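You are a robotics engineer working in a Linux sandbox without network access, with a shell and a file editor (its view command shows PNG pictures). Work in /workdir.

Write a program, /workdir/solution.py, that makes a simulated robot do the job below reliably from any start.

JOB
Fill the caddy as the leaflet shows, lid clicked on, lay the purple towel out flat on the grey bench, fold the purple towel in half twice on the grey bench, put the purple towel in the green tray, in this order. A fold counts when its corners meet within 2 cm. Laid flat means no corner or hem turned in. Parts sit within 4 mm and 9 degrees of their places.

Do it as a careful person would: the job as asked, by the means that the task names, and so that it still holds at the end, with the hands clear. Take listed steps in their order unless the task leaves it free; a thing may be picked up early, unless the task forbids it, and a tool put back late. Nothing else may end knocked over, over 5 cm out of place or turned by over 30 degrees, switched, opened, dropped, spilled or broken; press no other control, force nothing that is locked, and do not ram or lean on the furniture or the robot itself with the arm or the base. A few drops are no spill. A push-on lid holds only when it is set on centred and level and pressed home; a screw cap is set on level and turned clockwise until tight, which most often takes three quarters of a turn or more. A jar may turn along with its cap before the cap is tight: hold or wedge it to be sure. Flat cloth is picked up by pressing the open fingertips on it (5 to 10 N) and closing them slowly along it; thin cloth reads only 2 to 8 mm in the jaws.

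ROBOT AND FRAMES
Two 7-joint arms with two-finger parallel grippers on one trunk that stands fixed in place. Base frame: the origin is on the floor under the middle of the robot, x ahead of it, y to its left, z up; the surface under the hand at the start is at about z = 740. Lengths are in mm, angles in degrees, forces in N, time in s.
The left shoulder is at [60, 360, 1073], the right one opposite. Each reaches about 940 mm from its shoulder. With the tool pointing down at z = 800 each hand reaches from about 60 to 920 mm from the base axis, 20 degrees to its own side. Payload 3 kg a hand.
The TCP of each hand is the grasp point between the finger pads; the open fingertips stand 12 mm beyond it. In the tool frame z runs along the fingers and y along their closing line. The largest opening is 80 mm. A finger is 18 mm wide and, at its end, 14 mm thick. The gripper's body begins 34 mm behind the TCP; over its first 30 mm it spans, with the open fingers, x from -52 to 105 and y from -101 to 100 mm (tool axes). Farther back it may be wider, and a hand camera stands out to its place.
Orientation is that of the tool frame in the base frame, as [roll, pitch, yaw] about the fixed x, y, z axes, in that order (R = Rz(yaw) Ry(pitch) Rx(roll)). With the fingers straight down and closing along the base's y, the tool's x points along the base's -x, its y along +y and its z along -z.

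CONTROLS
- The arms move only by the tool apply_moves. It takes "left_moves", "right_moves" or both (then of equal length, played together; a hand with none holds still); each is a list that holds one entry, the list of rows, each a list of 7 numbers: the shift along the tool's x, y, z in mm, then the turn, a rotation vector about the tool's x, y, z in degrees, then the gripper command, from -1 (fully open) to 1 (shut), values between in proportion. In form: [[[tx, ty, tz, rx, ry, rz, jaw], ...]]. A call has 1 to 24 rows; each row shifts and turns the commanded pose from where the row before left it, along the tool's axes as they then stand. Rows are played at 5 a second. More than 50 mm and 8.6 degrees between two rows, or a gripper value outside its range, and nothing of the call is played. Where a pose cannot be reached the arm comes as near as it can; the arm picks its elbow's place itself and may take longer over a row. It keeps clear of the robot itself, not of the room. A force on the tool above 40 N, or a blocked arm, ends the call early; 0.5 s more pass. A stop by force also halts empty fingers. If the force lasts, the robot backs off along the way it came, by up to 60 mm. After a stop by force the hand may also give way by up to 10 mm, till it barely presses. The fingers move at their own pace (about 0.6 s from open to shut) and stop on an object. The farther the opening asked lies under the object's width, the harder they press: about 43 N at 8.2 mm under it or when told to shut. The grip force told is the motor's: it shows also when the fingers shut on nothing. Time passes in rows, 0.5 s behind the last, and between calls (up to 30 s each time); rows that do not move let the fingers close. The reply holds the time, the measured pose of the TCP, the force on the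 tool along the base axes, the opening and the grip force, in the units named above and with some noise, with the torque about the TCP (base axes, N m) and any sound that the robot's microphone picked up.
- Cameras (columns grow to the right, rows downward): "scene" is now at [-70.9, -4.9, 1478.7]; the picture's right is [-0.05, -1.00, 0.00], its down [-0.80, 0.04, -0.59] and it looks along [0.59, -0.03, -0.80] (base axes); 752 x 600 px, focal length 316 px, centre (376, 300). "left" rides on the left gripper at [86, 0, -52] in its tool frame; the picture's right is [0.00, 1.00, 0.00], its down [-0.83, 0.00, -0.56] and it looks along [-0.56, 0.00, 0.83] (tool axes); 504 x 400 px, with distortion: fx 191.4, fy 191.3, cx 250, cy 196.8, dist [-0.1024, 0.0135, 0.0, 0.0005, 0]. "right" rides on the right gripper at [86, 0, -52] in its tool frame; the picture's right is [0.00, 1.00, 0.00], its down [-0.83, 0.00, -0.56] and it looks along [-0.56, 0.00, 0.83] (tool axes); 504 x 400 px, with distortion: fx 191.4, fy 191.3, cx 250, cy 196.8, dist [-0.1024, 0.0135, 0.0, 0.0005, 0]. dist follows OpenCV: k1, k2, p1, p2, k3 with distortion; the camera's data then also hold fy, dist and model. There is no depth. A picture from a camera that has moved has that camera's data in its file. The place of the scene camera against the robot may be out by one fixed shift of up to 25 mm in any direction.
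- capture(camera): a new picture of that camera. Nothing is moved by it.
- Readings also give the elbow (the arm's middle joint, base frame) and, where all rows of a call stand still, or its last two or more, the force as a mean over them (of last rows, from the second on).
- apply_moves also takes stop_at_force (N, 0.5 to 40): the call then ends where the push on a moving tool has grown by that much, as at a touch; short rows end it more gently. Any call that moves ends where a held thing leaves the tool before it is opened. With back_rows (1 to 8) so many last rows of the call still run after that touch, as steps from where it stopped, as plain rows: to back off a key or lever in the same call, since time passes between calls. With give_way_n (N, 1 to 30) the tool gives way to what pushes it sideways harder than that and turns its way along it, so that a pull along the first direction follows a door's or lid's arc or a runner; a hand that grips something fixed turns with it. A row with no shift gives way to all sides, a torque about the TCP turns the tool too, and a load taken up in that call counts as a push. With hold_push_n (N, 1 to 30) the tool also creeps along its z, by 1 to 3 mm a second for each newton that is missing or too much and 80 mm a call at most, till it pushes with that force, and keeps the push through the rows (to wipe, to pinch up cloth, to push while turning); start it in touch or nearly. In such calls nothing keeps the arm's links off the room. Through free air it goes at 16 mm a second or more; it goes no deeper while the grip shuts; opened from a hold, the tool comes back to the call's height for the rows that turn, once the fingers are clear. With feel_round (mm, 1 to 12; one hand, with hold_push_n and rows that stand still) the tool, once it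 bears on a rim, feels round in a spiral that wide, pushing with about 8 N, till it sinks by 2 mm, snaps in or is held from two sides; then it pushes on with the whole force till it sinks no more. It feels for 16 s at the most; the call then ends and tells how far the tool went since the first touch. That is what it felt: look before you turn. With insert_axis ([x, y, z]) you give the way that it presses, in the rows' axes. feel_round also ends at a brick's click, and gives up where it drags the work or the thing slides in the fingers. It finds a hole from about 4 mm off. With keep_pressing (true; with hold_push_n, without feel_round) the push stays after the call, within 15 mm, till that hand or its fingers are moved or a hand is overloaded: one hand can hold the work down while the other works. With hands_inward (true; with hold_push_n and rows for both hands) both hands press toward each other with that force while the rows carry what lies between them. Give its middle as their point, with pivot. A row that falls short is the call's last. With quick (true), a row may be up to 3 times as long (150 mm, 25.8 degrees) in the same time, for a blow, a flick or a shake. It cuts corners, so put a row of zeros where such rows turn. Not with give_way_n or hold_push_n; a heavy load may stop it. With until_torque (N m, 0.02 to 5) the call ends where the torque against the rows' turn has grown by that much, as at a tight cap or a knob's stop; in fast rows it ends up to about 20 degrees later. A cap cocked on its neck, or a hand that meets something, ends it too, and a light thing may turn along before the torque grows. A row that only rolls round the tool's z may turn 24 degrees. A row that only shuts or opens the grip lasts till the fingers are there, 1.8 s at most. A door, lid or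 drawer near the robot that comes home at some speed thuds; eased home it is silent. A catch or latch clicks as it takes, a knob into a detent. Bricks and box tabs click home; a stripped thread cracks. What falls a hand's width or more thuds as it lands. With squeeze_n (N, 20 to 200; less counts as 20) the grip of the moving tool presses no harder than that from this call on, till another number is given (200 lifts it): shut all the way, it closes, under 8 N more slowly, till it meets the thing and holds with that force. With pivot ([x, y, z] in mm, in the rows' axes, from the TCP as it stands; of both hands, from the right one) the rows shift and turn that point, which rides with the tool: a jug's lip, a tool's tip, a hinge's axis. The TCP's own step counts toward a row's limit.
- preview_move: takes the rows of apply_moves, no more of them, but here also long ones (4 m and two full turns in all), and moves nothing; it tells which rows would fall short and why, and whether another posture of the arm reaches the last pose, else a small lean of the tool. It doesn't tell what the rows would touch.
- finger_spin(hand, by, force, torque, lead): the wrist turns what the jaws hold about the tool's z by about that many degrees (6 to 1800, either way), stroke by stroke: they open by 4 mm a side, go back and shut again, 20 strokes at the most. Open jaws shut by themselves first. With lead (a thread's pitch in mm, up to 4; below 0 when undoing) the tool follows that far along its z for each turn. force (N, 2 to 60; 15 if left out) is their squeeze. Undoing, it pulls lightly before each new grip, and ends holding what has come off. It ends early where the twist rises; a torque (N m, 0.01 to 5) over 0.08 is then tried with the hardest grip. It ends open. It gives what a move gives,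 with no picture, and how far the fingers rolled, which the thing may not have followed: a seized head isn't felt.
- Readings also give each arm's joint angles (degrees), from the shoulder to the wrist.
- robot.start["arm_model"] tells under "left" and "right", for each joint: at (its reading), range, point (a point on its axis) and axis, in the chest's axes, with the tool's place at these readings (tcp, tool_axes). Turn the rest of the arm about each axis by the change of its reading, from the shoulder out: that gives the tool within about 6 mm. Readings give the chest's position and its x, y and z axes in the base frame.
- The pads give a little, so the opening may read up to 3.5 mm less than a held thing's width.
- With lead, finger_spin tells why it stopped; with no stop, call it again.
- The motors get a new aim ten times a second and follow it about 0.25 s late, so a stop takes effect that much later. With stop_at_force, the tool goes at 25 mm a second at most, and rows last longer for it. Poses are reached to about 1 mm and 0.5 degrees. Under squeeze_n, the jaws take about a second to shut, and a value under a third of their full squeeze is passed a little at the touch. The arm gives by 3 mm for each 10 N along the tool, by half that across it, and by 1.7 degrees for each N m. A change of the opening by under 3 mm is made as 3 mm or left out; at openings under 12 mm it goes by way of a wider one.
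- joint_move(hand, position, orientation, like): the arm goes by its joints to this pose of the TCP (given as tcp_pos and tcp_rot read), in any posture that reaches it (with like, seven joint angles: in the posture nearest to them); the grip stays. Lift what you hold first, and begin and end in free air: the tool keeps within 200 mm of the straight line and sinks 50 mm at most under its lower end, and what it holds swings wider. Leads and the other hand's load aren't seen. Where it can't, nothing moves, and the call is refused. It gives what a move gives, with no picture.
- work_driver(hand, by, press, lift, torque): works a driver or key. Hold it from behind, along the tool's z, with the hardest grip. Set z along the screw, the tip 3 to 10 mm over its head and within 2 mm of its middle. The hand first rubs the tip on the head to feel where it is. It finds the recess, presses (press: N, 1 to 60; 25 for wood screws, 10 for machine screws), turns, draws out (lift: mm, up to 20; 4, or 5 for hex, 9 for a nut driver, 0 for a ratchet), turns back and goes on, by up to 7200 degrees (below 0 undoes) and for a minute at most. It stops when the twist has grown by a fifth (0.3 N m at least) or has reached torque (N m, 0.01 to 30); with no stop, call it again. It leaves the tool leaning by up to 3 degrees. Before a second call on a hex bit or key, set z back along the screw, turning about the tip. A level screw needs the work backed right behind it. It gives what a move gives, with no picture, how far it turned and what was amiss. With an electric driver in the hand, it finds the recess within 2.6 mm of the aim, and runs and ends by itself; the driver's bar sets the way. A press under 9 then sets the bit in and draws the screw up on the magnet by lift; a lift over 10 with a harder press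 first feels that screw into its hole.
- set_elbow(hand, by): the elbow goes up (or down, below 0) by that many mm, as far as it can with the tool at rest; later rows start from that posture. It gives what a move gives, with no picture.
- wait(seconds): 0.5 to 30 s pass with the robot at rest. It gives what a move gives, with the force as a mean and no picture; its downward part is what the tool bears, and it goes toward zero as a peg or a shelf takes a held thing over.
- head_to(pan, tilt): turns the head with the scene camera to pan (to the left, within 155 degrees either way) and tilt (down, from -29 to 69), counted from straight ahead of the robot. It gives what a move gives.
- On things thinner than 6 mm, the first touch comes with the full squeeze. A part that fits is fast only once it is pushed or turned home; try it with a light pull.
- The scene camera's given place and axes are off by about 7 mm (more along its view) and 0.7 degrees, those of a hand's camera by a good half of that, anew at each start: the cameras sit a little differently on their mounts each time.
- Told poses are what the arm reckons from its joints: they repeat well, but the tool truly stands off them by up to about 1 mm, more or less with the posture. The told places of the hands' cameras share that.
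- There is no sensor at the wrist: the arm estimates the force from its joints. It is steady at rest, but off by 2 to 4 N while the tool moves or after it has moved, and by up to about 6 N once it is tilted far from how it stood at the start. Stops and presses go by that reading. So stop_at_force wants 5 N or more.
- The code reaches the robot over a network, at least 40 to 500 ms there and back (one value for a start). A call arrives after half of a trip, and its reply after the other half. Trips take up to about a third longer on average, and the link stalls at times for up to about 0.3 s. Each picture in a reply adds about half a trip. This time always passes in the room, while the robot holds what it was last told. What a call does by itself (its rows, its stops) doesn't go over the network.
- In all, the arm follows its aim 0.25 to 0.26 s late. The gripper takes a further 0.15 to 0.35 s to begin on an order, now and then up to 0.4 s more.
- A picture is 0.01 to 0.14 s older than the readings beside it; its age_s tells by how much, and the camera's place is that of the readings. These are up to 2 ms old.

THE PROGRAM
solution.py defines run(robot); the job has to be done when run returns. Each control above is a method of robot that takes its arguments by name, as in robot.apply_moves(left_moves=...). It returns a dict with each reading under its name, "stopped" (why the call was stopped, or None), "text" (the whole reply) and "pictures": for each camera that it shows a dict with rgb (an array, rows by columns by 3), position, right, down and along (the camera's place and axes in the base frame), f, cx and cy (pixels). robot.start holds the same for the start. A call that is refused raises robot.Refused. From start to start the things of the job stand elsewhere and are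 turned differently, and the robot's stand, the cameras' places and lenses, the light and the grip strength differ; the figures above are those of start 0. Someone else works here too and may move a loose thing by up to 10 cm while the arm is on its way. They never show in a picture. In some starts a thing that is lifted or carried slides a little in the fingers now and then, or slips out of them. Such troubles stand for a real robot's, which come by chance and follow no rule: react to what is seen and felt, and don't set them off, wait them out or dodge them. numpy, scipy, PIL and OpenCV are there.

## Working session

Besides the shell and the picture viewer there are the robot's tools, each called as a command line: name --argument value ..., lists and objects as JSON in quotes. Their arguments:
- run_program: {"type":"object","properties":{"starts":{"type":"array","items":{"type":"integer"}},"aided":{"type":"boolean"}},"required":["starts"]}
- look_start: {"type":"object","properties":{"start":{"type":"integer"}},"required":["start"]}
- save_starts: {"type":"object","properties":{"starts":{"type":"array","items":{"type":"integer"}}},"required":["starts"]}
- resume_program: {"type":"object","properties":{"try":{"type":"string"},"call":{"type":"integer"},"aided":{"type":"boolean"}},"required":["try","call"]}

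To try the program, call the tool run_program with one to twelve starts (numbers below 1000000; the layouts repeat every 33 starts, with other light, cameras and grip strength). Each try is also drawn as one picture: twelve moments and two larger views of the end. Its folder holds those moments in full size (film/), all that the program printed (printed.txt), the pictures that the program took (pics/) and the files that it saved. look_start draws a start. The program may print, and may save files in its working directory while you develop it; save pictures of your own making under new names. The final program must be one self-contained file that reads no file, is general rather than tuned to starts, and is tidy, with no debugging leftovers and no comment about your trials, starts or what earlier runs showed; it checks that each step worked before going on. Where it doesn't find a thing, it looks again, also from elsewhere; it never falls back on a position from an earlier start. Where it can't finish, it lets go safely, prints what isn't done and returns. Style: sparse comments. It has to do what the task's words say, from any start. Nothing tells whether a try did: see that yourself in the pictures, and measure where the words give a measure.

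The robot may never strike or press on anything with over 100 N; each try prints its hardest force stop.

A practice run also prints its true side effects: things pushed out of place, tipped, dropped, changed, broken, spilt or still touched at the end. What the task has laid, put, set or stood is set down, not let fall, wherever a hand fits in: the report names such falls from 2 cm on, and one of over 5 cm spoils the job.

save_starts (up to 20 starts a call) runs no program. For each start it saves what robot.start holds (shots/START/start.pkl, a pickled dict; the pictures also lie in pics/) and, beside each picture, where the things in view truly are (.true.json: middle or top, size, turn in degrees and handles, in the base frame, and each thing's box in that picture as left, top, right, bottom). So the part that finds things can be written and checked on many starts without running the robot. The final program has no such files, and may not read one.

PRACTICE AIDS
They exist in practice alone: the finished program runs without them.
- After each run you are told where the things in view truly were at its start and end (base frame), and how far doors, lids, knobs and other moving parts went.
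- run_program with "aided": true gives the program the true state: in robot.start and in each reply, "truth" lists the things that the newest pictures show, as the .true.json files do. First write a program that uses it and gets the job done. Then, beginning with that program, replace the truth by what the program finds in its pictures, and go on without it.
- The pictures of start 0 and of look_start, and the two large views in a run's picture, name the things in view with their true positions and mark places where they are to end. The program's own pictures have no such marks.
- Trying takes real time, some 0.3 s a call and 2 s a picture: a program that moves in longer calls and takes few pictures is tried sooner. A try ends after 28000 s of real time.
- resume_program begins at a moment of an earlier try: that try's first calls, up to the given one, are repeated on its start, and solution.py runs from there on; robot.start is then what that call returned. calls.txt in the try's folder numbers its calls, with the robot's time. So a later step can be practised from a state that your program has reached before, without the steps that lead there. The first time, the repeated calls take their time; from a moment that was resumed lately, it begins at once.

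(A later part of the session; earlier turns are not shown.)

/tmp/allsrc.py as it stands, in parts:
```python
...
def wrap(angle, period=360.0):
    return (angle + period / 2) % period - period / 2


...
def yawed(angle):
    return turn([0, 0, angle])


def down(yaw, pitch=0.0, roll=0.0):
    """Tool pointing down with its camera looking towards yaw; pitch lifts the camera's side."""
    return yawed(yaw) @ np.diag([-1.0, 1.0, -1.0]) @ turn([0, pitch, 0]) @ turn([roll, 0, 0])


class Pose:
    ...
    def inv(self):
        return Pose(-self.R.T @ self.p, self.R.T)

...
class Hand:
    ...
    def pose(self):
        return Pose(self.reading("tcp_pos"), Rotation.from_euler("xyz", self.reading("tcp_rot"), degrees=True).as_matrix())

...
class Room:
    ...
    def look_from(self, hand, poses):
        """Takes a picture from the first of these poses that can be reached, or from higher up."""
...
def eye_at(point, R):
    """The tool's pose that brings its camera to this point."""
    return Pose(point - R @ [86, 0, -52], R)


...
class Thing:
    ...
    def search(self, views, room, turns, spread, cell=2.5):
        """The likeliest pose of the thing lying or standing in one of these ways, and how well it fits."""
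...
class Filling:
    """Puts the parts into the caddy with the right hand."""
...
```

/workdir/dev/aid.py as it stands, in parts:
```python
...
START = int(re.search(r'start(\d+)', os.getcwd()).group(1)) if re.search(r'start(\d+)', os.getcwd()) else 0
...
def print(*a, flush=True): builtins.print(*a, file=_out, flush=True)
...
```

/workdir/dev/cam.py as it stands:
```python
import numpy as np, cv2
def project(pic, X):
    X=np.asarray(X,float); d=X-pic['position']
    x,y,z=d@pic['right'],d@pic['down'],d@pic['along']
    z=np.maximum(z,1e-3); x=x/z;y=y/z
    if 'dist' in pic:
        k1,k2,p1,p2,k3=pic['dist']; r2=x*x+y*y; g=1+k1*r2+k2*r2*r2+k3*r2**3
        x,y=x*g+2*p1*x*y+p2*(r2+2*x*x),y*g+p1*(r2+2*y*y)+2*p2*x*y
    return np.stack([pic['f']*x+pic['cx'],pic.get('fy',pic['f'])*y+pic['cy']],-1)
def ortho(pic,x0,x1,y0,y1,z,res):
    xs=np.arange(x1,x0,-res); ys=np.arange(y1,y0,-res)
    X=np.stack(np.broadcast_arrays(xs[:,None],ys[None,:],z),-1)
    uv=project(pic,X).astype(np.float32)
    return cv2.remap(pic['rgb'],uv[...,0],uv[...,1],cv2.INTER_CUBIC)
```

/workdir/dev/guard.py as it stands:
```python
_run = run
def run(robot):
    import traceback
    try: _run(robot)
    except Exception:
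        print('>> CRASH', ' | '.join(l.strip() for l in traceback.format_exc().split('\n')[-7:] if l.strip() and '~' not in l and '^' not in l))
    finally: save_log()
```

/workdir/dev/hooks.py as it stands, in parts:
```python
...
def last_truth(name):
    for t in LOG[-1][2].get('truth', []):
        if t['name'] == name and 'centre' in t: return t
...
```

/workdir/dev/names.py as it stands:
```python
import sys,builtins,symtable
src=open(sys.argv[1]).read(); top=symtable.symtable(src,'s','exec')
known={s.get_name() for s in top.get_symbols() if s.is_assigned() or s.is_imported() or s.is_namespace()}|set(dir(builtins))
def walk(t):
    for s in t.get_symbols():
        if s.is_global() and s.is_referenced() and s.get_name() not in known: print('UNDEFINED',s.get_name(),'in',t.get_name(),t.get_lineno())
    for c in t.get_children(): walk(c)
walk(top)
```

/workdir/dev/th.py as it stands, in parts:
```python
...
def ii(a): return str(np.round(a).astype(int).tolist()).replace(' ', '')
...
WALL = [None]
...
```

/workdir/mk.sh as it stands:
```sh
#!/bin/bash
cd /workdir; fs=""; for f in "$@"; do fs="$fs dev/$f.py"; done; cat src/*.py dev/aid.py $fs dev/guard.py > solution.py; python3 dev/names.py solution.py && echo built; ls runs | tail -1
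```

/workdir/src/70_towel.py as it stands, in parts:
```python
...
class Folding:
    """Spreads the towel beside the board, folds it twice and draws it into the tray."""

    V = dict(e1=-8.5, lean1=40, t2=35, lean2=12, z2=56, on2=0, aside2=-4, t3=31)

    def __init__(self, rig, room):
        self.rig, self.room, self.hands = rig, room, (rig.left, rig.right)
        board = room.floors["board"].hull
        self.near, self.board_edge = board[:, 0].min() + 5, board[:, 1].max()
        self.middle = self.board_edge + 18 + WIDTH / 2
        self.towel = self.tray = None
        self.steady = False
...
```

View /workdir/pics/a.png

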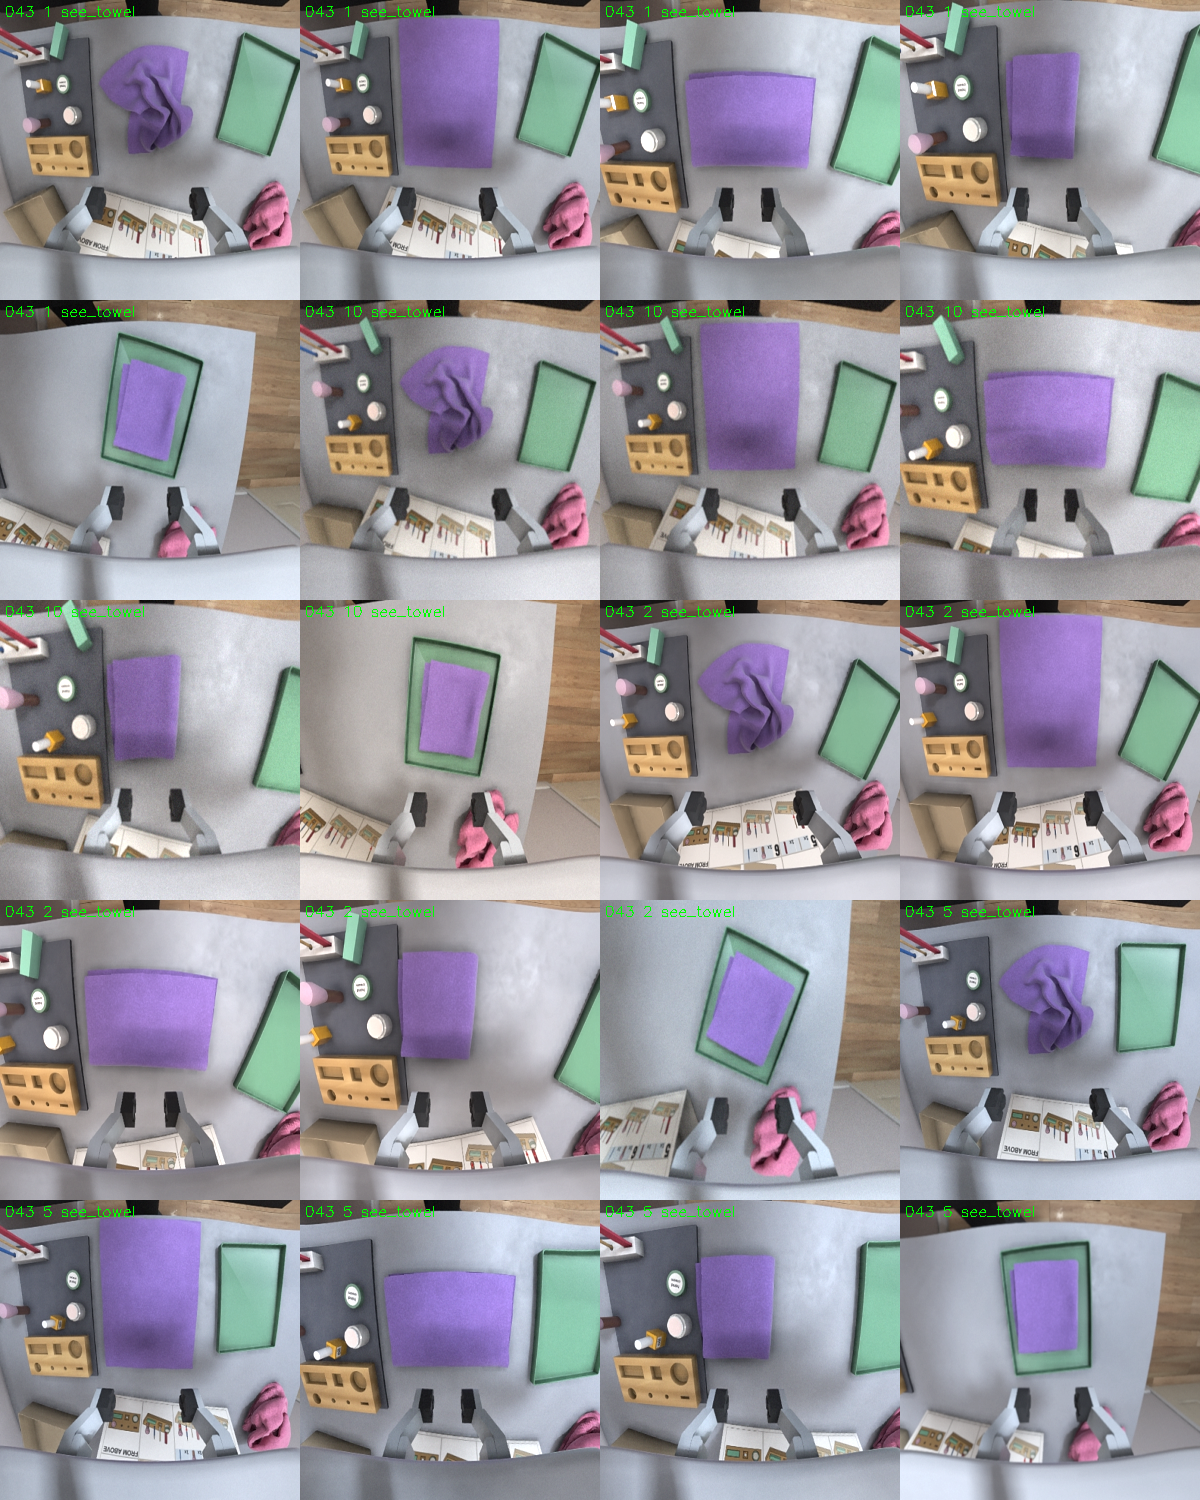

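```bash
cd /workdir; sed -i 's/V = dict(e1=-8.5, lean1=40, t2=35, lean2=12, z2=56, on2=0, aside2=-4, t3=31)/V = dict(e1=-10.5, lean1=40, t2=30, lean2=12, z2=56, on2=-6, aside2=-2, t3=31)/' src/70_towel.py
cat > dev/f2.py <<'E'
VARS = {9: dict(t2=27), 24: dict(t2=29), 22: dict(t2=31), 32: dict(t2=33), 13: dict(t2=28), 31: dict(t2=30)}
_frun = Filling.run
def frun(self):
    try: _frun(self)
    finally:
        self.room.look_from(self.hand, [eye_at(self.caddy.pose([-40, 0, 240]), down(0, 20))])
        c = last_truth('wooden caddy'); C = Pose([*c['centre'][:2], 748], yawed(c['yaw'] + 90)); s = []
        for p in self.parts.values():
            t = last_truth(NAMES[p.name])
            s.append('%s %s' % (p.name, t and '%s t%.0f%s' % (ii(C.inv()(t['centre']) - p.seat - p.middle), t['tilt'], ' y%.0f' % wrap(t['yaw'] - c['yaw'], 360 / len(p.turns)) if p.period else '')))
        print('>> END t=%.0f' % self.hand.rig.state['t'], '; '.join(s))
        WALL[0] = self.room
Filling.run = frun
_whole = run
def run(robot):
    Folding.V.update(VARS.get(START % 33, {})); print('>> VAR', VARS.get(START % 33))
    _whole(robot)
E
cat > sum.py <<'E'
import sys,glob,re,collections
for p in sys.argv[1].split(','):
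  for d in sorted(glob.glob('/workdir/runs/%s*'%p)):
    L=open(d+'/out.txt').read().split('\n'); print('==',d.split('/')[-1], next((l[7:] for l in L if l.startswith('>> VAR') and 'None' not in l),''))
    n=collections.Counter(l.split()[2] for l in L if l.startswith('>> CLOSE'))
    odd={k:v for k,v in n.items() if v!=2}
    if odd: print('  looks',odd)
    last=''; wall=[]
    for l in L:
        if l.startswith('#'): last=l.split('{')[0].split(' t=')[0]
        if l.startswith('>> WALL'): wall.append(int(l.split()[-1]))
        elif l.startswith('>> CLOSE'):
            if ' False ' in l: print('  ',last.split()[0],l[3:150])
        elif l.startswith('>> SEE'):
            if '|' in l or len(sys.argv)>2: print('  ',re.sub(r'FLAT.*near \d+','FLAT',l[7:]))
        elif re.match(r'>> (END|TROUBLE|NOT THERE|MISSED|FAIL|MOVED|CLEAR|SHORT|CRASH|NOTE)|Not done',l): print('  ',last.split()[0],l[:330].replace('>> ',''))
        elif l.startswith('   !') and not re.search('snap|click|Held push|held push|pushes with',l) and (len(sys.argv)>2 or not re.search('put_in|set_down|press_lid',last) or 'thud' in l or 'left the' in l): print('  ',last,l[3:150])
        elif 'REFUSED' in l: print('  ',last,l[:120])
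    print('   gaps',[l.split('pinch ')[-1] for l in L if l.startswith('GAPS')], 'wall %d'%min(wall) if wall and min(wall)<6 else '')
E
./mk.sh hooks th f2; grep -h '   !' runs/019*/out.txt | cut -c1-100 | sort | uniq -c | sort -rn | head
```

```text
built
043_start5
      3    ! stopped in row 6 (right hand): the force on the tool changed by as much as was asked
      3    ! stopped in row 5 (right hand): the force on the tool changed by as much as was asked
      2    ! stopped in row 7 (right hand): the force on the tool changed by as much as was asked
      1    ! stopped in row 3 (right hand): the force on the tool passed its limit at 40 N (the readings are
      1    ! stopped in row 11 (right hand): the force on the tool changed by as much as was asked
      1    ! heard: snap
```

run_program --starts '[9,24,22,32,13,31]' --aided true

```text
start 9: the program ran to its end; ended at 595 s after 317 calls; force stops 0; side effects: none; picture: runs/044_start9/film.png
truly, at the start (base frame, mm): hand cream jar middle [453.0, -273.0, 765.0], turned -90.0 degrees; nail oil bottle middle [365.0, -389.0, 781.0], turned 89.0 degrees; sanding block middle [296.0, -218.0, 758.0], turned -74.0 degrees; nail file middle [316.0, -375.0, 805.0], turned -90.0 degrees; cuticle stick middle [317.0, -412.0, 805.0], turned -90.0 degrees; dotting pen middle [318.0, -452.0, 806.0], turned -90.0 degrees; dusting brush middle [414.0, -426.0, 787.0], turned -76.0 degrees; cream jar lid middle [388.0, -313.0, 754.0], turned -90.0 degrees; purple towel middle [444.0, -52.0, 754.0], its own corners [[460.0, -40.0, 743.0], [557.0, -128.0, 746.0], [390.0, -209.0, 743.0], [326.0, 46.0, 743.0]], 48% lying open; grey bench top [648.0, -48.0, 740.0], turned -90.0 degrees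; green tray top [400.0, 242.0, 744.0], turned -95.0 degrees; wooden caddy middle [558.0, -353.0, 762.0], turned -90.0 degrees; caddy work board middle [453.0, -353.0, 755.0], turned -90.0 degrees; green tray middle [400.0, 242.0, 749.0], turned -95.0 degrees; caddy leaflet middle [787.0, -46.0, 873.0], turned -82.0 degrees; laundry bin middle [776.0, -425.0, 770.0], turned -89.0 degrees
truly, at the end (base frame, mm): hand cream jar middle [539.0, -281.0, 781.0], turned -92.0 degrees; nail oil bottle middle [539.0, -340.0, 797.0], turned 0.0 degrees; sanding block middle [539.0, -413.0, 776.0], turned -90.0 degrees; nail file middle [586.0, -274.0, 807.0], turned -91.0 degrees; cuticle stick middle [587.0, -320.0, 807.0], turned -156.0 degrees; dotting pen middle [587.0, -368.0, 808.0], turned 164.0 degrees; dusting brush middle [587.0, -425.0, 803.0], turned -32.0 degrees; cream jar lid middle [539.0, -281.0, 799.0], turned -7.0 degrees; purple towel middle [424.0, -155.0, 752.0], its own corners [[339.0, -196.0, 762.0], [338.0, -213.0, 743.0], [350.0, -228.0, 745.0], [339.0, -210.0, 758.0]], 28% lying open; grey bench top [648.0, -48.0, 740.0], turned -90.0 degrees; green tray top [400.0, 242.0, 744.0], turned -95.0 degrees; caddy work board middle [453.0, -353.0, 755.0], turned -90.0 degrees; wooden caddy middle [559.0, -353.0, 762.0], turned -90.0 degrees; green tray middle [400.0, 242.0, 749.0], turned -95.0 degrees; pink t-shirt middle [762.0, 386.0, 775.0], its own corners (two of the hem, then the upper outer ends) [[786.0, 326.0, 741.0], [739.0, 376.0, 741.0], [772.0, 493.0, 741.0], [800.0, 410.0, 741.0]], the middle of its top edge [783.0, 402.0, 817.0], 17% lying open

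start 24: the program ran to its end; ended at 655 s after 452 calls; force stops 0; side effects: none; picture: runs/044_start24/film.png
truly, at the start (base frame, mm): hand cream jar middle [453.0, -173.0, 765.0], turned -90.0 degrees; nail oil bottle middle [429.0, -259.0, 781.0], turned 20.0 degrees; sanding block middle [328.0, -479.0, 752.0], turned 10.0 degrees; nail file middle [316.0, -275.0, 805.0], turned -90.0 degrees; cuticle stick middle [317.0, -312.0, 805.0], turned -90.0 degrees; dotting pen middle [318.0, -352.0, 806.0], turned -90.0 degrees; dusting brush middle [406.0, -314.0, 787.0], turned 42.0 degrees; cream jar lid middle [335.0, -165.0, 754.0], turned 11.0 degrees; purple towel middle [444.0, 48.0, 754.0], its own corners [[460.0, 60.0, 743.0], [557.0, -28.0, 746.0], [390.0, -109.0, 743.0], [325.0, 146.0, 743.0]], 48% lying open; grey bench top [648.0, 52.0, 740.0], turned -90.0 degrees; green tray top [428.0, 390.0, 744.0], turned -92.0 degrees; wooden caddy middle [558.0, -253.0, 762.0], turned -90.0 degrees; caddy work board middle [453.0, -253.0, 755.0], turned -90.0 degrees; caddy leaflet middle [773.0, 101.0, 873.0], turned -87.0 degrees; green tray middle [428.0, 390.0, 749.0], turned -92.0 degrees
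truly, at the end (base frame, mm): hand cream jar middle [538.0, -181.0, 781.0], turned -109.0 degrees; nail oil bottle middle [539.0, -241.0, 797.0], turned -90.0 degrees; sanding block middle [538.0, -312.0, 776.0], turned 90.0 degrees; nail file middle [586.0, -175.0, 807.0], turned -90.0 degrees; cuticle stick middle [586.0, -219.0, 807.0], turned -179.0 degrees; dotting pen middle [586.0, -268.0, 808.0], turned 150.0 degrees; dusting brush middle [588.0, -325.0, 803.0], turned 26.0 degrees; cream jar lid middle [538.0, -181.0, 799.0], turned 55.0 degrees; purple towel middle [429.0, 388.0, 757.0], its own corners [[339.0, 342.0, 766.0], [342.0, 336.0, 748.0], [352.0, 328.0, 752.0], [341.0, 326.0, 758.0]], 27% lying open; grey bench top [648.0, 52.0, 740.0], turned -90.0 degrees; green tray top [428.0, 390.0, 744.0], turned -92.0 degrees; green tray middle [428.0, 390.0, 749.0], turned -92.0 degrees; caddy work board middle [453.0, -253.0, 755.0], turned -90.0 degrees; wooden caddy middle [559.0, -253.0, 762.0], turned -90.0 degrees; pink t-shirt middle [762.0, 486.0, 775.0], its own corners (two of the hem, then the upper outer ends) [[786.0, 426.0, 741.0], [739.0, 476.0, 741.0], [772.0, 593.0, 741.0], [800.0, 510.0, 741.0]], the middle of its top edge [783.0, 502.0, 817.0], 17% lying open

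start 22: the program ran to its end; ended at 679 s after 433 calls; force stops 0; side effects: none; picture: runs/044_start22/film.png
truly, at the start (base frame, mm): hand cream jar middle [472.0, -256.0, 765.0], turned 8.0 degrees; nail oil bottle middle [388.0, -365.0, 781.0], turned 92.0 degrees; sanding block middle [264.0, -420.0, 752.0], turned 88.0 degrees; nail file middle [316.0, -375.0, 805.0], turned -90.0 degrees; cuticle stick middle [317.0, -412.0, 805.0], turned -90.0 degrees; dotting pen middle [318.0, -452.0, 806.0], turned -90.0 degrees; dusting brush middle [444.0, -387.0, 787.0], turned -36.0 degrees; cream jar lid middle [388.0, -313.0, 754.0], turned -90.0 degrees; purple towel middle [444.0, -52.0, 754.0], its own corners [[460.0, -40.0, 743.0], [557.0, -128.0, 746.0], [390.0, -209.0, 743.0], [326.0, 46.0, 743.0]], 48% lying open; grey bench top [648.0, -48.0, 740.0], turned -90.0 degrees; green tray top [416.0, 258.0, 744.0], turned -88.0 degrees; caddy work board middle [453.0, -353.0, 755.0], turned -90.0 degrees; wooden caddy middle [558.0, -353.0, 762.0], turned -90.0 degrees; caddy leaflet middle [747.0, 23.0, 873.0], turned -74.0 degrees; green tray middle [416.0, 258.0, 749.0], turned -88.0 degrees
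truly, at the end (base frame, mm): hand cream jar middle [539.0, -281.0, 781.0], turned 20.0 degrees; nail oil bottle middle [538.0, -340.0, 797.0], turned 0.0 degrees; sanding block middle [538.0, -414.0, 776.0], turned -90.0 degrees; nail file middle [640.0, -275.0, 764.0], turned -90.0 degrees; cuticle stick middle [586.0, -320.0, 807.0], turned -164.0 degrees; dotting pen middle [586.0, -368.0, 808.0], turned 165.0 degrees; dusting brush middle [585.0, -425.0, 803.0], turned -5.0 degrees; cream jar lid middle [539.0, -281.0, 799.0], turned -148.0 degrees; purple towel middle [417.0, 255.0, 756.0], its own corners [[330.0, 200.0, 764.0], [325.0, 196.0, 748.0], [353.0, 187.0, 752.0], [345.0, 184.0, 760.0]], 27% lying open; grey bench top [648.0, -48.0, 740.0], turned -90.0 degrees; green tray top [416.0, 258.0, 744.0], turned -88.0 degrees; caddy work board middle [453.0, -353.0, 755.0], turned -90.0 degrees; green tray middle [416.0, 258.0, 749.0], turned -88.0 degrees; wooden caddy middle [558.0, -353.0, 762.0], turned -90.0 degrees; pink t-shirt middle [762.0, 386.0, 775.0], its own corners (two of the hem, then the upper outer ends) [[786.0, 326.0, 741.0], [739.0, 376.0, 741.0], [772.0, 493.0, 741.0], [800.0, 410.0, 741.0]], the middle of its top edge [783.0, 402.0, 817.0], 17% lying open

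start 32: the program ran to its end; ended at 581 s after 363 calls; force stops 0; side effects: none; picture: runs/044_start32/film.png
truly, at the start (base frame, mm): hand cream jar middle [453.0, -342.0, 765.0], turned -22.0 degrees; nail oil bottle middle [388.0, -456.0, 781.0], turned 19.0 degrees; sanding block middle [299.0, -366.0, 760.0], turned -42.0 degrees; nail file middle [316.0, -425.0, 805.0], turned -90.0 degrees; cuticle stick middle [317.0, -462.0, 805.0], turned -90.0 degrees; dotting pen middle [318.0, -502.0, 806.0], turned -90.0 degrees; dusting brush middle [467.0, -488.0, 787.0], turned -110.0 degrees; cream jar lid middle [388.0, -363.0, 754.0], turned -90.0 degrees; purple towel middle [444.0, -102.0, 754.0], its own corners [[460.0, -90.0, 743.0], [557.0, -178.0, 746.0], [390.0, -259.0, 743.0], [326.0, -4.0, 743.0]], 48% lying open; grey bench top [648.0, -98.0, 740.0], turned -90.0 degrees; green tray top [491.0, 198.0, 744.0], turned -78.0 degrees; caddy leaflet middle [820.0, -145.0, 873.0], turned -91.0 degrees; caddy work board middle [453.0, -403.0, 755.0], turned -90.0 degrees; wooden caddy middle [558.0, -403.0, 762.0], turned -90.0 degrees; green tray middle [491.0, 198.0, 749.0], turned -78.0 degrees
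truly, at the end (base frame, mm): hand cream jar middle [539.0, -331.0, 781.0], turned -18.0 degrees; nail oil bottle middle [538.0, -391.0, 797.0], turned -88.0 degrees; sanding block middle [539.0, -463.0, 776.0], turned -90.0 degrees; nail file middle [585.0, -325.0, 807.0], turned -89.0 degrees; cuticle stick middle [587.0, -370.0, 807.0], turned 165.0 degrees; dotting pen middle [586.0, -419.0, 808.0], turned 149.0 degrees; dusting brush middle [586.0, -475.0, 803.0], turned -81.0 degrees; cream jar lid middle [539.0, -331.0, 799.0], turned -44.0 degrees; purple towel middle [490.0, 195.0, 758.0], its own corners [[417.0, 128.0, 767.0], [415.0, 124.0, 750.0], [427.0, 119.0, 753.0], [430.0, 111.0, 761.0]], 27% lying open; grey bench top [648.0, -98.0, 740.0], turned -90.0 degrees; green tray top [491.0, 198.0, 744.0], turned -78.0 degrees; caddy work board middle [453.0, -403.0, 755.0], turned -90.0 degrees; wooden caddy middle [558.0, -403.0, 762.0], turned -90.0 degrees; green tray middle [491.0, 198.0, 749.0], turned -78.0 degrees; pink t-shirt middle [762.0, 336.0, 775.0], its own corners (two of the hem, then the upper outer ends) [[786.0, 276.0, 741.0], [739.0, 326.0, 741.0], [772.0, 443.0, 741.0], [800.0, 360.0, 741.0]], the middle of its top edge [783.0, 352.0, 817.0], 17% lying open

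start 13: the program ran to its end; ended at 224 s after 137 calls; force stops 0; side effects: none; picture: runs/044_start13/film.png
truly, at the start (base frame, mm): hand cream jar middle [453.0, -173.0, 765.0], turned -90.0 degrees; nail oil bottle middle [373.0, -287.0, 781.0], turned 59.0 degrees; sanding block middle [327.0, -433.0, 752.0], turned -169.0 degrees; nail file middle [316.0, -275.0, 805.0], turned -90.0 degrees; cuticle stick middle [317.0, -312.0, 805.0], turned -90.0 degrees; dotting pen middle [318.0, -352.0, 806.0], turned -90.0 degrees; dusting brush middle [400.0, -344.0, 787.0], turned 45.0 degrees; cream jar lid middle [373.0, -170.0, 754.0], turned -9.0 degrees; purple towel middle [444.0, 48.0, 754.0], its own corners [[460.0, 60.0, 743.0], [557.0, -28.0, 746.0], [390.0, -109.0, 743.0], [325.0, 146.0, 743.0]], 48% lying open; grey bench top [648.0, 52.0, 740.0], turned -90.0 degrees; green tray top [441.0, 337.0, 744.0], turned -73.0 degrees; wooden caddy middle [558.0, -253.0, 762.0], turned -90.0 degrees; green tray middle [441.0, 337.0, 749.0], turned -73.0 degrees; caddy work board middle [453.0, -253.0, 755.0], turned -90.0 degrees; caddy leaflet middle [769.0, -17.0, 873.0], turned -84.0 degrees; laundry bin middle [805.0, -369.0, 770.0], turned -88.0 degrees
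truly, at the end (base frame, mm): hand cream jar middle [539.0, -180.0, 781.0], turned -84.0 degrees; nail oil bottle middle [538.0, -238.0, 797.0], turned -90.0 degrees; sanding block middle [327.0, -433.0, 752.0], turned -169.0 degrees; nail file middle [316.0, -275.0, 805.0], turned -90.0 degrees; cuticle stick middle [584.0, -219.0, 807.0], turned 180.0 degrees; dotting pen middle [318.0, -352.0, 806.0], turned -90.0 degrees; dusting brush middle [400.0, -344.0, 787.0], turned 45.0 degrees; cream jar lid middle [539.0, -180.0, 799.0], turned -40.0 degrees; purple towel middle [444.0, 48.0, 754.0], its own corners [[460.0, 60.0, 743.0], [557.0, -28.0, 746.0], [390.0, -109.0, 743.0], [325.0, 146.0, 743.0]], 48% lying open; grey bench top [648.0, 52.0, 740.0], turned -90.0 degrees; green tray top [441.0, 337.0, 744.0], turned -73.0 degrees; caddy work board middle [453.0, -252.0, 755.0], turned -90.0 degrees; green tray middle [441.0, 337.0, 749.0], turned -73.0 degrees; wooden caddy middle [558.0, -251.0, 762.0], turned -90.0 degrees; pink t-shirt middle [762.0, 486.0, 775.0], its own corners (two of the hem, then the upper outer ends) [[786.0, 426.0, 741.0], [739.0, 476.0, 741.0], [772.0, 593.0, 741.0], [800.0, 510.0, 741.0]], the middle of its top edge [783.0, 502.0, 817.0], 17% lying open

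start 31: the program ran to its end; ended at 961 s after 536 calls; force stops 1, the hardest at 52 N; side effects: none; picture: runs/044_start31/film.png
truly, at the start (base frame, mm): hand cream jar middle [455.0, -216.0, 765.0], turned 139.0 degrees; nail oil bottle middle [471.0, -276.0, 781.0], turned 4.0 degrees; sanding block middle [259.0, -368.0, 752.0], turned 76.0 degrees; nail file middle [316.0, -275.0, 805.0], turned -90.0 degrees; cuticle stick middle [317.0, -312.0, 805.0], turned -90.0 degrees; dotting pen middle [318.0, -352.0, 806.0], turned -90.0 degrees; dusting brush middle [359.0, -347.0, 787.0], turned -156.0 degrees; cream jar lid middle [388.0, -213.0, 754.0], turned -90.0 degrees; purple towel middle [444.0, 48.0, 754.0], its own corners [[460.0, 60.0, 743.0], [557.0, -28.0, 746.0], [390.0, -109.0, 743.0], [325.0, 146.0, 743.0]], 48% lying open; grey bench top [648.0, 52.0, 740.0], turned -90.0 degrees; green tray top [442.0, 332.0, 744.0], turned -102.0 degrees; wooden caddy middle [558.0, -253.0, 762.0], turned -90.0 degrees; caddy work board middle [453.0, -253.0, 755.0], turned -90.0 degrees; caddy leaflet middle [748.0, 117.0, 873.0], turned -77.0 degrees; laundry bin middle [865.0, -375.0, 770.0], turned -98.0 degrees; green tray middle [442.0, 332.0, 749.0], turned -102.0 degrees
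truly, at the end (base frame, mm): hand cream jar middle [538.0, -180.0, 781.0], turned 165.0 degrees; nail oil bottle middle [418.0, -212.0, 781.0], turned 100.0 degrees; sanding block middle [538.0, -312.0, 776.0], turned -90.0 degrees; nail file middle [586.0, -175.0, 807.0], turned -90.0 degrees; cuticle stick middle [584.0, -225.0, 807.0], turned -17.0 degrees; dotting pen middle [587.0, -269.0, 808.0], turned 164.0 degrees; dusting brush middle [587.0, -325.0, 803.0], turned -112.0 degrees; cream jar lid middle [538.0, -180.0, 799.0], turned -99.0 degrees; purple towel middle [445.0, 330.0, 757.0], its own corners [[354.0, 287.0, 766.0], [358.0, 281.0, 747.0], [361.0, 275.0, 752.0], [357.0, 268.0, 759.0]], 27% lying open; grey bench top [648.0, 52.0, 740.0], turned -90.0 degrees; green tray top [442.0, 332.0, 744.0], turned -102.0 degrees; green tray middle [442.0, 332.0, 749.0], turned -102.0 degrees; caddy work board middle [453.0, -253.0, 755.0], turned -90.0 degrees; wooden caddy middle [558.0, -252.0, 762.0], turned -90.0 degrees; caddy leaflet middle [748.0, 117.0, 873.0], turned -77.0 degrees; pink t-shirt middle [762.0, 486.0, 775.0], its own corners (two of the hem, then the upper outer ends) [[786.0, 426.0, 741.0], [739.0, 476.0, 741.0], [772.0, 593.0, 741.0], [800.0, 510.0, 741.0]], the middle of its top edge [783.0, 502.0, 817.0], 17% lying open
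```

```bash
cd /workdir; python3 sum.py 044
```

```text
== 044_start13 {'t2': 28}
  looks {'block': 1, 'file': 1}
   #66 TROUBLE block pick_up the right hand cannot reach [ 327. -432.  789.]
   #66 TROUBLE block install the right hand cannot reach [ 327. -432.  789.]
   #107 stick put_in apply     REFUSED joint_move it found no way there; nothing moved
   #128 TROUBLE file put_in the right hand cannot reach [ 587. -173.  880.]
   #130 file install apply  ! stopped in row 11 (right hand): the force on the tool changed by as much as was asked
   #132 TROUBLE file install the right hand cannot reach [ 587. -173.  880.]
   #132 TROUBLE brush close_look the right hand cannot get to a place to look from
   #132 TROUBLE brush find the right hand cannot get to a place to look from
   #132 TROUBLE brush install the right hand cannot get to a place to look from
   #132 TROUBLE pen close_look the right hand cannot get to a place to look from
   #132 TROUBLE pen find the right hand cannot get to a place to look from
   #132 TROUBLE pen install the right hand cannot get to a place to look from
   #132 TROUBLE block close_look the right hand cannot get to a place to look from
   #132 TROUBLE block find the right hand cannot get to a place to look from
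   #132 TROUBLE block install the right hand cannot get to a place to look from
   #132 TROUBLE file close_look the right hand cannot get to a place to look from
   #132 TROUBLE file find the right hand cannot get to a place to look from
   #132 TROUBLE file install the right hand cannot get to a place to look from
   #132 TROUBLE brush close_look the right hand cannot get to a place to look from
   #132 TROUBLE brush find the right hand cannot get to a place to look from
   #132 TROUBLE brush install the right hand cannot get to a place to look from
   #132 TROUBLE pen close_look the right hand cannot get to a place to look from
   #132 TROUBLE pen find the right hand cannot get to a place to look from
   #132 TROUBLE pen install the right hand cannot get to a place to look from
   #134 FAIL see_tray Trouble('the right hand cannot reach [ 430. -340. 1040.]') [80.0, 28.6]
   #136 Not done: filling the caddy: the right hand cannot get to a place to look from; folding the towel and putting it away: the right hand cannot reach [ 430. -340. 1040.]
   gaps [] 
== 044_start22 {'t2': 31}
  looks {'block': 4, 'bottle': 3, 'file': 4}
   #63 block pick_up apply  ! left hand out of reach, approached as far as the arm can: row 17 (row 17: the arm would meet the other arm; short by 45.0 mm and 1.0 degrees)
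   #64 block pick_up apply  ! left hand out of reach, approached as far as the arm can: row 2 (row 2: the arm would meet the other arm; short by 10.0 mm and 0.0 degrees)
   #65 block pick_up apply  ! left hand out of reach, approached as far as the arm can: row 1 (row 1: the arm would meet the other arm; short by 30.0 mm and 1.0 degrees)
   #66 block pick_up apply  ! left hand out of reach, approached as far as the arm can: row 1 (row 1: the arm would meet the other arm; short by 31.0 mm and 1.0 degrees)
   #67 block pick_up apply  ! left hand out of reach, approached as far as the arm can: row 1 (row 1: the arm would meet the other arm; short by 30.0 mm and 1.0 degrees)
   #70 block pick_up apply  ! left hand out of reach, approached as far as the arm can: row 3 (row 3: the arm would meet the robot's body; short by 23.0 mm and 0.0 degrees)
   #71 block pick_up apply  ! left hand out of reach, approached as far as the arm can: row 1 (row 1: the arm would meet the robot's body; short by 25.0 mm and 0.0 degrees)
   #72 block pick_up apply  ! left hand out of reach, approached as far as the arm can: row 1 (row 1: the arm would meet the robot's body; short by 25.0 mm and 0.0 degrees)
   #75 MISSED block
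   #75 TROUBLE block install the left hand cannot reach [ 430.  340. 1040.]
   #97 CLOSE bottle False 0.39 err [-0.3 -1.   0.7] tilt 0.1/0 yaw -90.1 true miss [0. 1. 0.]
   #105 CLOSE bottle False 0.08 err [-207.6  -75.1  -16.8] tilt 0.0/0 yaw 40.0 true miss [0. 1. 0.]
   #111 TROUBLE bottle find the bottle is not to be seen
   #111 TROUBLE bottle install the bottle is not to be seen
   #248 TROUBLE file set_down the right hand cannot reach [ 312. -375.  874.]
   #248 TROUBLE file put_back the right hand cannot reach [ 312. -375.  874.]
   #248 TROUBLE file put_in the right hand cannot reach [ 312. -375.  874.]
   #249 file install apply  ! stopped in row 3 (right hand): the force on the tool changed by as much as was asked
   #251 TROUBLE file install the right hand cannot reach [ 312. -375.  874.]
   #307 block pick_up apply  ! stopped in row 2 (right hand): the held thing left the tool
   #309 MISSED block
   #319 block pick_up apply  ! stopped in row 2 (right hand): the held thing left the tool
   #347 TROUBLE bottle find the bottle is not to be seen
   #347 TROUBLE bottle install the bottle is not to be seen
   #349 CLOSE file False 0.25 err [-50.9  -1.8  43.8] tilt 2.3/114 yaw -0.0 true miss [ 54.    0.  -43.2]
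   #355 TROUBLE file install there is no room to grasp the file
   #357 END t=518 jar [1,0,0] t0; lid [1,0,0] t0; block [0,-1,0] t90 y0; bottle [0,1,0] t0 y90; stick [0,3,0] t4; file [54,0,-43] t114 y0; brush [-1,0,2] t0; pen [0,1,0] t0
   #385 [340,279] y0 b7 a1.00 | FLAT 1.0 7.0
   #393 fold_across pinch apply  ! stopped in row 14 (left hand): the held thing left the tool
   #396 CLEAR fold_across right 3
   #402 [182,288] y-1 b13 a0.53 | STRIP right [29,-10] left [9,-11] z[7,9] 0.53 28.0
   #416 [179,153] y-0 b18 a0.28 | PACK B[28,-11] C[21,-12] D[10,4] z[5,8,16,21] spread 30 0.28 46.0
   #431 [181,151] y-0 b16 a0.27 | PACK B[28,-9] C[20,-12] D[5,4] z[8,12,20,24] spread 29 0.27 39.0
   #433 Not done: filling the caddy: the bottle is not to be seen, there is no room to grasp the file
   gaps ['[4.6, 4.6]', '[4.8, 4.4]', '[5.0]', '[10.0]'] 
== 044_start24 {'t2': 29}
  looks {'block': 4, 'bottle': 3, 'pen': 4}
   #56 TROUBLE block pick_up the right hand cannot reach [ 327. -478.  791.]
   #56 TROUBLE block install the right hand cannot reach [ 327. -478.  791.]
   #71 TROUBLE bottle find_label the bottle's label is not to be seen
   #71 TROUBLE bottle install the bottle's label is not to be seen
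   #88 stick put_in apply     REFUSED joint_move it found no way there; nothing moved
   #323 block pick_up apply  ! stopped in row 2 (right hand): the held thing left the tool
   #375 END t=506 jar [-1,0,0] t0; lid [-1,0,0] t0; block [-1,1,0] t0 y0; bottle [0,0,0] t0 y0; stick [-1,4,0] t4; file [-1,0,0] t0 y0; brush [1,0,2] t0; pen [-1,1,0] t0
   #401 [338,279] y-2 b7 a0.99 | FLAT 1.0 7.0
   #411 CLEAR fold_across right 3
   #417 [170,285] y-3 b12 a0.50 | STRIP right [10,-7] left [-4,-11] z[7,9] 0.53 19.0
   #429 [176,152] y-2 b9 a0.27 | PACK B[11,-8] C[0,-11] D[-1,4] z[5,8,15,22] spread 17 0.28 33.0
   #449 [171,147] y-7 b9 a0.26 | PACK B[11,-7] C[0,-10] D[-4,6] z[8,12,18,26] spread 19 0.27 37.0
   gaps ['[4.4, 4.4]', '[4.8, 4.8]', '[4.8]', '[8.6]'] 
== 044_start31 {'t2': 30}
  looks {'block': 10, 'bottle': 4}
   #65 block pick_up apply  ! left hand out of reach, approached as far as the arm can: row 17 (row 17: the arm would meet the other arm; short by 11.0 mm and 2.0 degrees)
   #72 block pick_up apply  ! stopped in row 1 (left hand): the force on the tool passed its limit at 52 N (the readings are from after the stop)
   #74 block pick_up apply  ! left hand out of reach, approached as far as the arm can: row 1 (row 1: the arm would meet the robot's body; short by 13.0 mm and 1.0 degrees)
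   #77 MISSED block
   #78 block install apply  ! left hand out of reach, approached as far as the arm can: row 1 (row 1: the arm would meet the other arm; short by 25.0 mm and 0.0 degrees)
   #85 block pick_up apply  ! left hand out of reach, approached as far as the arm can: row 18 (row 18: the arm would meet the other arm; short by 45.0 mm and 6.0 degrees)
   #93 block pick_up apply  ! left hand out of reach, approached as far as the arm can: row 1 (row 1: the arm would meet the robot's body; short by 11.0 mm and 0.0 degrees)
   #94 block pick_up apply  ! left hand out of reach, approached as far as the arm can: row 1 (row 1: the arm would meet the robot's body; short by 11.0 mm and 1.0 degrees)
   #97 MISSED block
   #105 block pick_up apply  ! left hand out of reach, approached as far as the arm can: row 17 (row 17: the arm would meet the other arm; short by 11.0 mm and 2.0 degrees)
   #113 block pick_up apply  ! left hand out of reach, approached as far as the arm can: row 1 (row 1: the arm would meet the robot's body; short by 7.0 mm and 1.0 degrees)
   #114 block pick_up apply  ! left hand out of reach, approached as far as the arm can: row 1 (row 1: the arm would meet the robot's body; short by 9.0 mm and 1.0 degrees)
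   #117 MISSED block
   #125 block pick_up apply  ! left hand out of reach, approached as far as the arm can: row 17 (row 17: the arm would meet the other arm; short by 11.0 mm and 2.0 degrees)
   #133 block pick_up apply  ! left hand out of reach, approached as far as the arm can: row 1 (row 1: the arm would meet the robot's body; short by 6.0 mm and 0.0 degrees)
   #134 block pick_up apply  ! left hand out of reach, approached as far as the arm can: row 1 (row 1: the arm would meet the robot's body; short by 6.0 mm and 0.0 degrees)
   #137 MISSED block
   #145 block pick_up apply  ! left hand out of reach, approached as far as the arm can: row 17 (row 17: the arm would meet the other arm; short by 11.0 mm and 2.0 degrees)
   #153 block pick_up apply  ! left hand out of reach, approached as far as the arm can: row 1 (row 1: the arm would meet the robot's body; short by 9.0 mm and 1.0 degrees)
   #154 block pick_up apply  ! left hand out of reach, approached as far as the arm can: row 1 (row 1: the arm would meet the robot's body; short by 9.0 mm and 1.0 degrees)
   #157 MISSED block
   #165 block pick_up apply  ! left hand out of reach, approached as far as the arm can: row 17 (row 17: the arm would meet the other arm; short by 11.0 mm and 2.0 degrees)
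   #173 block pick_up apply  ! left hand out of reach, approached as far as the arm can: row 1 (row 1: the arm would meet the robot's body; short by 7.0 mm and 1.0 degrees)
   #174 block pick_up apply  ! left hand out of reach, approached as far as the arm can: row 1 (row 1: the arm would meet the robot's body; short by 9.0 mm and 1.0 degrees)
   #177 MISSED block
   #181 TROUBLE block install the block does not sit in its place
   #199 bottle put_in apply  ! stopped in row 7 (right hand): the held thing left the tool
   #220 bottle set_down apply     REFUSED joint_move it found no way there; nothing moved
   #221 bottle set_down apply     REFUSED joint_move it found no way there; nothing moved
   #245 TROUBLE bottle find_label the bottle's label is not to be seen
   #245 TROUBLE bottle install the bottle's label is not to be seen
   #459 TROUBLE bottle find_label the bottle's label is not to be seen
   #459 TROUBLE bottle install the bottle's label is not to be seen
   #461 END t=798 jar [0,0,0] t0; lid [0,0,0] t0; block [0,0,0] t90 y0; bottle [-120,28,-16] t0 y-170; stick [-2,-3,0] t4; file [0,-1,0] t0 y0; brush [1,-1,2] t0; pen [1,-1,0] t0
   #489 [339,279] y-1 b9 a0.99 | FLAT 1.0 8.0
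   #499 CLEAR fold_across right 2
   #505 [168,285] y1 b8 a0.50 | STRIP right [4,-6] left [1,-5] z[7,9] 0.52 16.0
   #517 [177,152] y0 b12 a0.27 | PACK B[3,-7] C[1,-11] D[-5,8] z[3,8,14,22] spread 20 0.28 34.0
   #532 [174,149] y-9 b10 a0.26 | PACK B[4,-5] C[1,-13] D[-5,5] z[7,12,19,26] spread 19 0.27 39.0
   #534 Not done: filling the caddy: the bottle's label is not to be seen
   gaps ['[4.9, 4.6]', '[4.3, 4.1]', '[4.6]', '[9.6]'] 
== 044_start32 {'t2': 33}
  looks {'block': 4, 'bottle': 4}
   #158 CLOSE bottle False 0.39 err [1.5 2.1 0.5] tilt 0.1/0 yaw -1.7 true miss [-1.  0.  0.]
   #177 TROUBLE bottle find_label the bottle's label is not to be seen
   #177 TROUBLE bottle install the bottle's label is not to be seen
   #288 TROUBLE bottle find_label the bottle's label is not to be seen
   #288 TROUBLE bottle install the bottle's label is not to be seen
   #318 [339,279] y-1 b7 a1.00 | FLAT 1.0 7.0
   #328 CLEAR fold_across right 3
   #334 [171,286] y-1 b12 a0.50 | STRIP right [12,-10] left [-1,-12] z[7,9] 0.54 19.0
   #346 [179,155] y0 b19 a0.28 | PACK B[11,-10] C[12,-17] D[7,1] z[7,8,16,23] spread 21 0.28 44.0
   #361 [180,154] y7 b18 a0.28 | PACK B[11,-6] C[13,-15] D[2,4] z[10,13,21,27] spread 21 0.27 45.0
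   #363 Not done: filling the caddy: the right hand cannot get to a place to look from
   gaps ['[4.2, 4.2]', '[4.4, 4.4]', '[4.8]', '[8.4]'] 
== 044_start9 {'t2': 27}
  looks {'jar': 3}
   #26 jar put_in apply  ! stopped in row 4 (right hand): the held thing left the tool
   #200 END t=343 jar [0,0,0] t0; lid [0,0,0] t0; block [0,0,0] t0 y0; bottle [0,1,0] t0 y90; stick [0,3,0] t3; file [-1,1,0] t1 y-1; brush [0,0,2] t0; pen [0,1,0] t0
   #226 [338,280] y1 b7 a1.00 | FLAT 1.0 7.0
   #236 CLEAR fold_across right 3
   #242 [169,290] y-1 b14 a0.51 | STRIP right [13,-15] left [1,-13] z[5,9] 0.54 19.0
   #256 [178,153] y0 b18 a0.27 | PACK B[13,-14] C[5,0] D[3,10] z[3,5,17,22] spread 26 0.28 34.0
   #266 FAIL draw_in pinch Slip() [4.2, 34.6]
   #266 FAIL draw_in Slip() [4.2, 34.6]
   #275 [171,154] y-3 b16 a0.26 | PACK B[13,-14] C[1,3] D[0,16] z[3,5,18,22] spread 33 0.27 33.0
   #285 FAIL draw_in pinch Slip() [4.4, 44.7]
   #285 FAIL draw_in Slip() [4.4, 44.7]
   #296 [172,155] y-5 b18 a0.27 | PACK B[13,-14] C[2,3] D[-1,17] z[3,5,18,22] spread 34 0.27 33.0
   #306 FAIL draw_in pinch Slip() [4.2, 44.7]
   #306 FAIL draw_in Slip() [4.2, 44.7]
   #315 [172,156] y-2 b16 a0.27 | PACK B[13,-15] C[1,3] D[0,17] z[3,5,18,22] spread 34 0.28 33.0
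   #317 Not done: folding the towel and putting it away: the towel does not lie in the tray
   gaps ['[4.2, 4.4]', '[4.2, 4.4]', '[5.7]'] 
```

```bash
cd /workdir; ls pics | head -50; cat dev/off.py; cat dev/show.py
```

```text
a.png
b.png
l1.png
m0.png
m1.png
m2.png
m3.png
m4.png
m5.png
"""offline helpers"""
import glob,pickle,types,sys
src=''.join(open(f).read() for f in sorted(glob.glob('/workdir/src/*.py')))
open('/tmp/allsrc.py','w').write(src); sys.path.insert(0,'/tmp')
from allsrc import *
def pose_of(rd,h): return Pose(rd[h+'_tcp_pos'],Rotation.from_euler('xyz',rd[h+'_tcp_rot'],degrees=True).as_matrix())
def load(d):
    L=pickle.load(open(d+'/log.pkl','rb')); hands={h:types.SimpleNamespace(mount=np.zeros(6),name=h) for h in('left','right')}; out=[]
    for tag,cam,rep,rd in L:
        if cam=='scene': continue
        v=View(rep['pictures'][cam],hands[cam],pose_of(rd,cam),rd[cam+'_finger_gap']); v.tag=tag; v.cam=cam; v.rd=rd; v.truth={t['name']:t for t in rep.get('truth',[]) if 'centre' in t}; out.append(v)
    return out
def start_views(s):
    st=pickle.load(open('/workdir/shots/%d/start.pkl'%s,'rb'))
    return [View(st['pictures'][h],types.SimpleNamespace(mount=np.zeros(6),name=h),pose_of(st,h),80) for h in('left','right')]
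TRUTH=pickle.load(open('/workdir/truth.pkl','rb'))
def runs(p): return sorted(glob.glob('/workdir/runs/%s*'%p),key=lambda s:int(s.split('start')[1]))
def bgr(v): return np.clip(v.rgb[...,::-1],0,255).astype(np.uint8).copy()
def tile(ims,cols,sc=1,name='/workdir/pics/a.png'):
    h=max(i.shape[0] for i in ims); w=max(i.shape[1] for i in ims)
    ims=[cv2.copyMakeBorder(i,0,h-i.shape[0],0,w-i.shape[1],0) for i in ims]
    while len(ims)%cols: ims.append(ims[0]*0)
    im=np.vstack([np.hstack(ims[i:i+cols]) for i in range(0,len(ims),cols)])
    cv2.imwrite(name,cv2.resize(im,None,fx=sc,fy=sc,interpolation=cv2.INTER_AREA if sc<1 else cv2.INTER_CUBIC))
np.set_printoptions(precision=1,suppress=True,linewidth=200)
from cam import project
import sys,glob,pickle,cv2,numpy as np,re
pref,tags=sys.argv[1],sys.argv[2].split(',')
sc=float(sys.argv[3]) if len(sys.argv)>3 else .6
rows=[]
for d in sorted(glob.glob('runs/%s*'%pref),key=lambda s:int(s.split('start')[1])):
    try: L=pickle.load(open(d+'/log.pkl','rb'))
    except Exception: continue
    row=[]
    for t in tags:
        e=[x for x in L if x[0]==t]
        if not e: row.append(np.zeros((400,504,3),np.uint8)); continue
        e=e[-1]; im=e[2]['pictures'][e[1]]['rgb'][...,::-1].copy()
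        if e[1]=='scene':
            tt=[x for x in e[2].get('truth',[]) if x['name']=='purple towel']
            if tt:
                cx,cy=map(float,project(e[2]['pictures']['scene'],tt[0]['centre']))
                im=cv2.getRectSubPix(im,(189,150),(cx,cy))
            im=cv2.resize(im,(504,400),interpolation=cv2.INTER_CUBIC)
        cv2.putText(im,d.split('start')[1]+' '+t,(5,390),0,.9,(0,255,255),2); row.append(im)
    if any(r.any() for r in row): rows.append(np.vstack(row))
cv2.imwrite('pics/a.png',cv2.resize(np.hstack(rows),None,fx=sc,fy=sc,interpolation=cv2.INTER_AREA))
```

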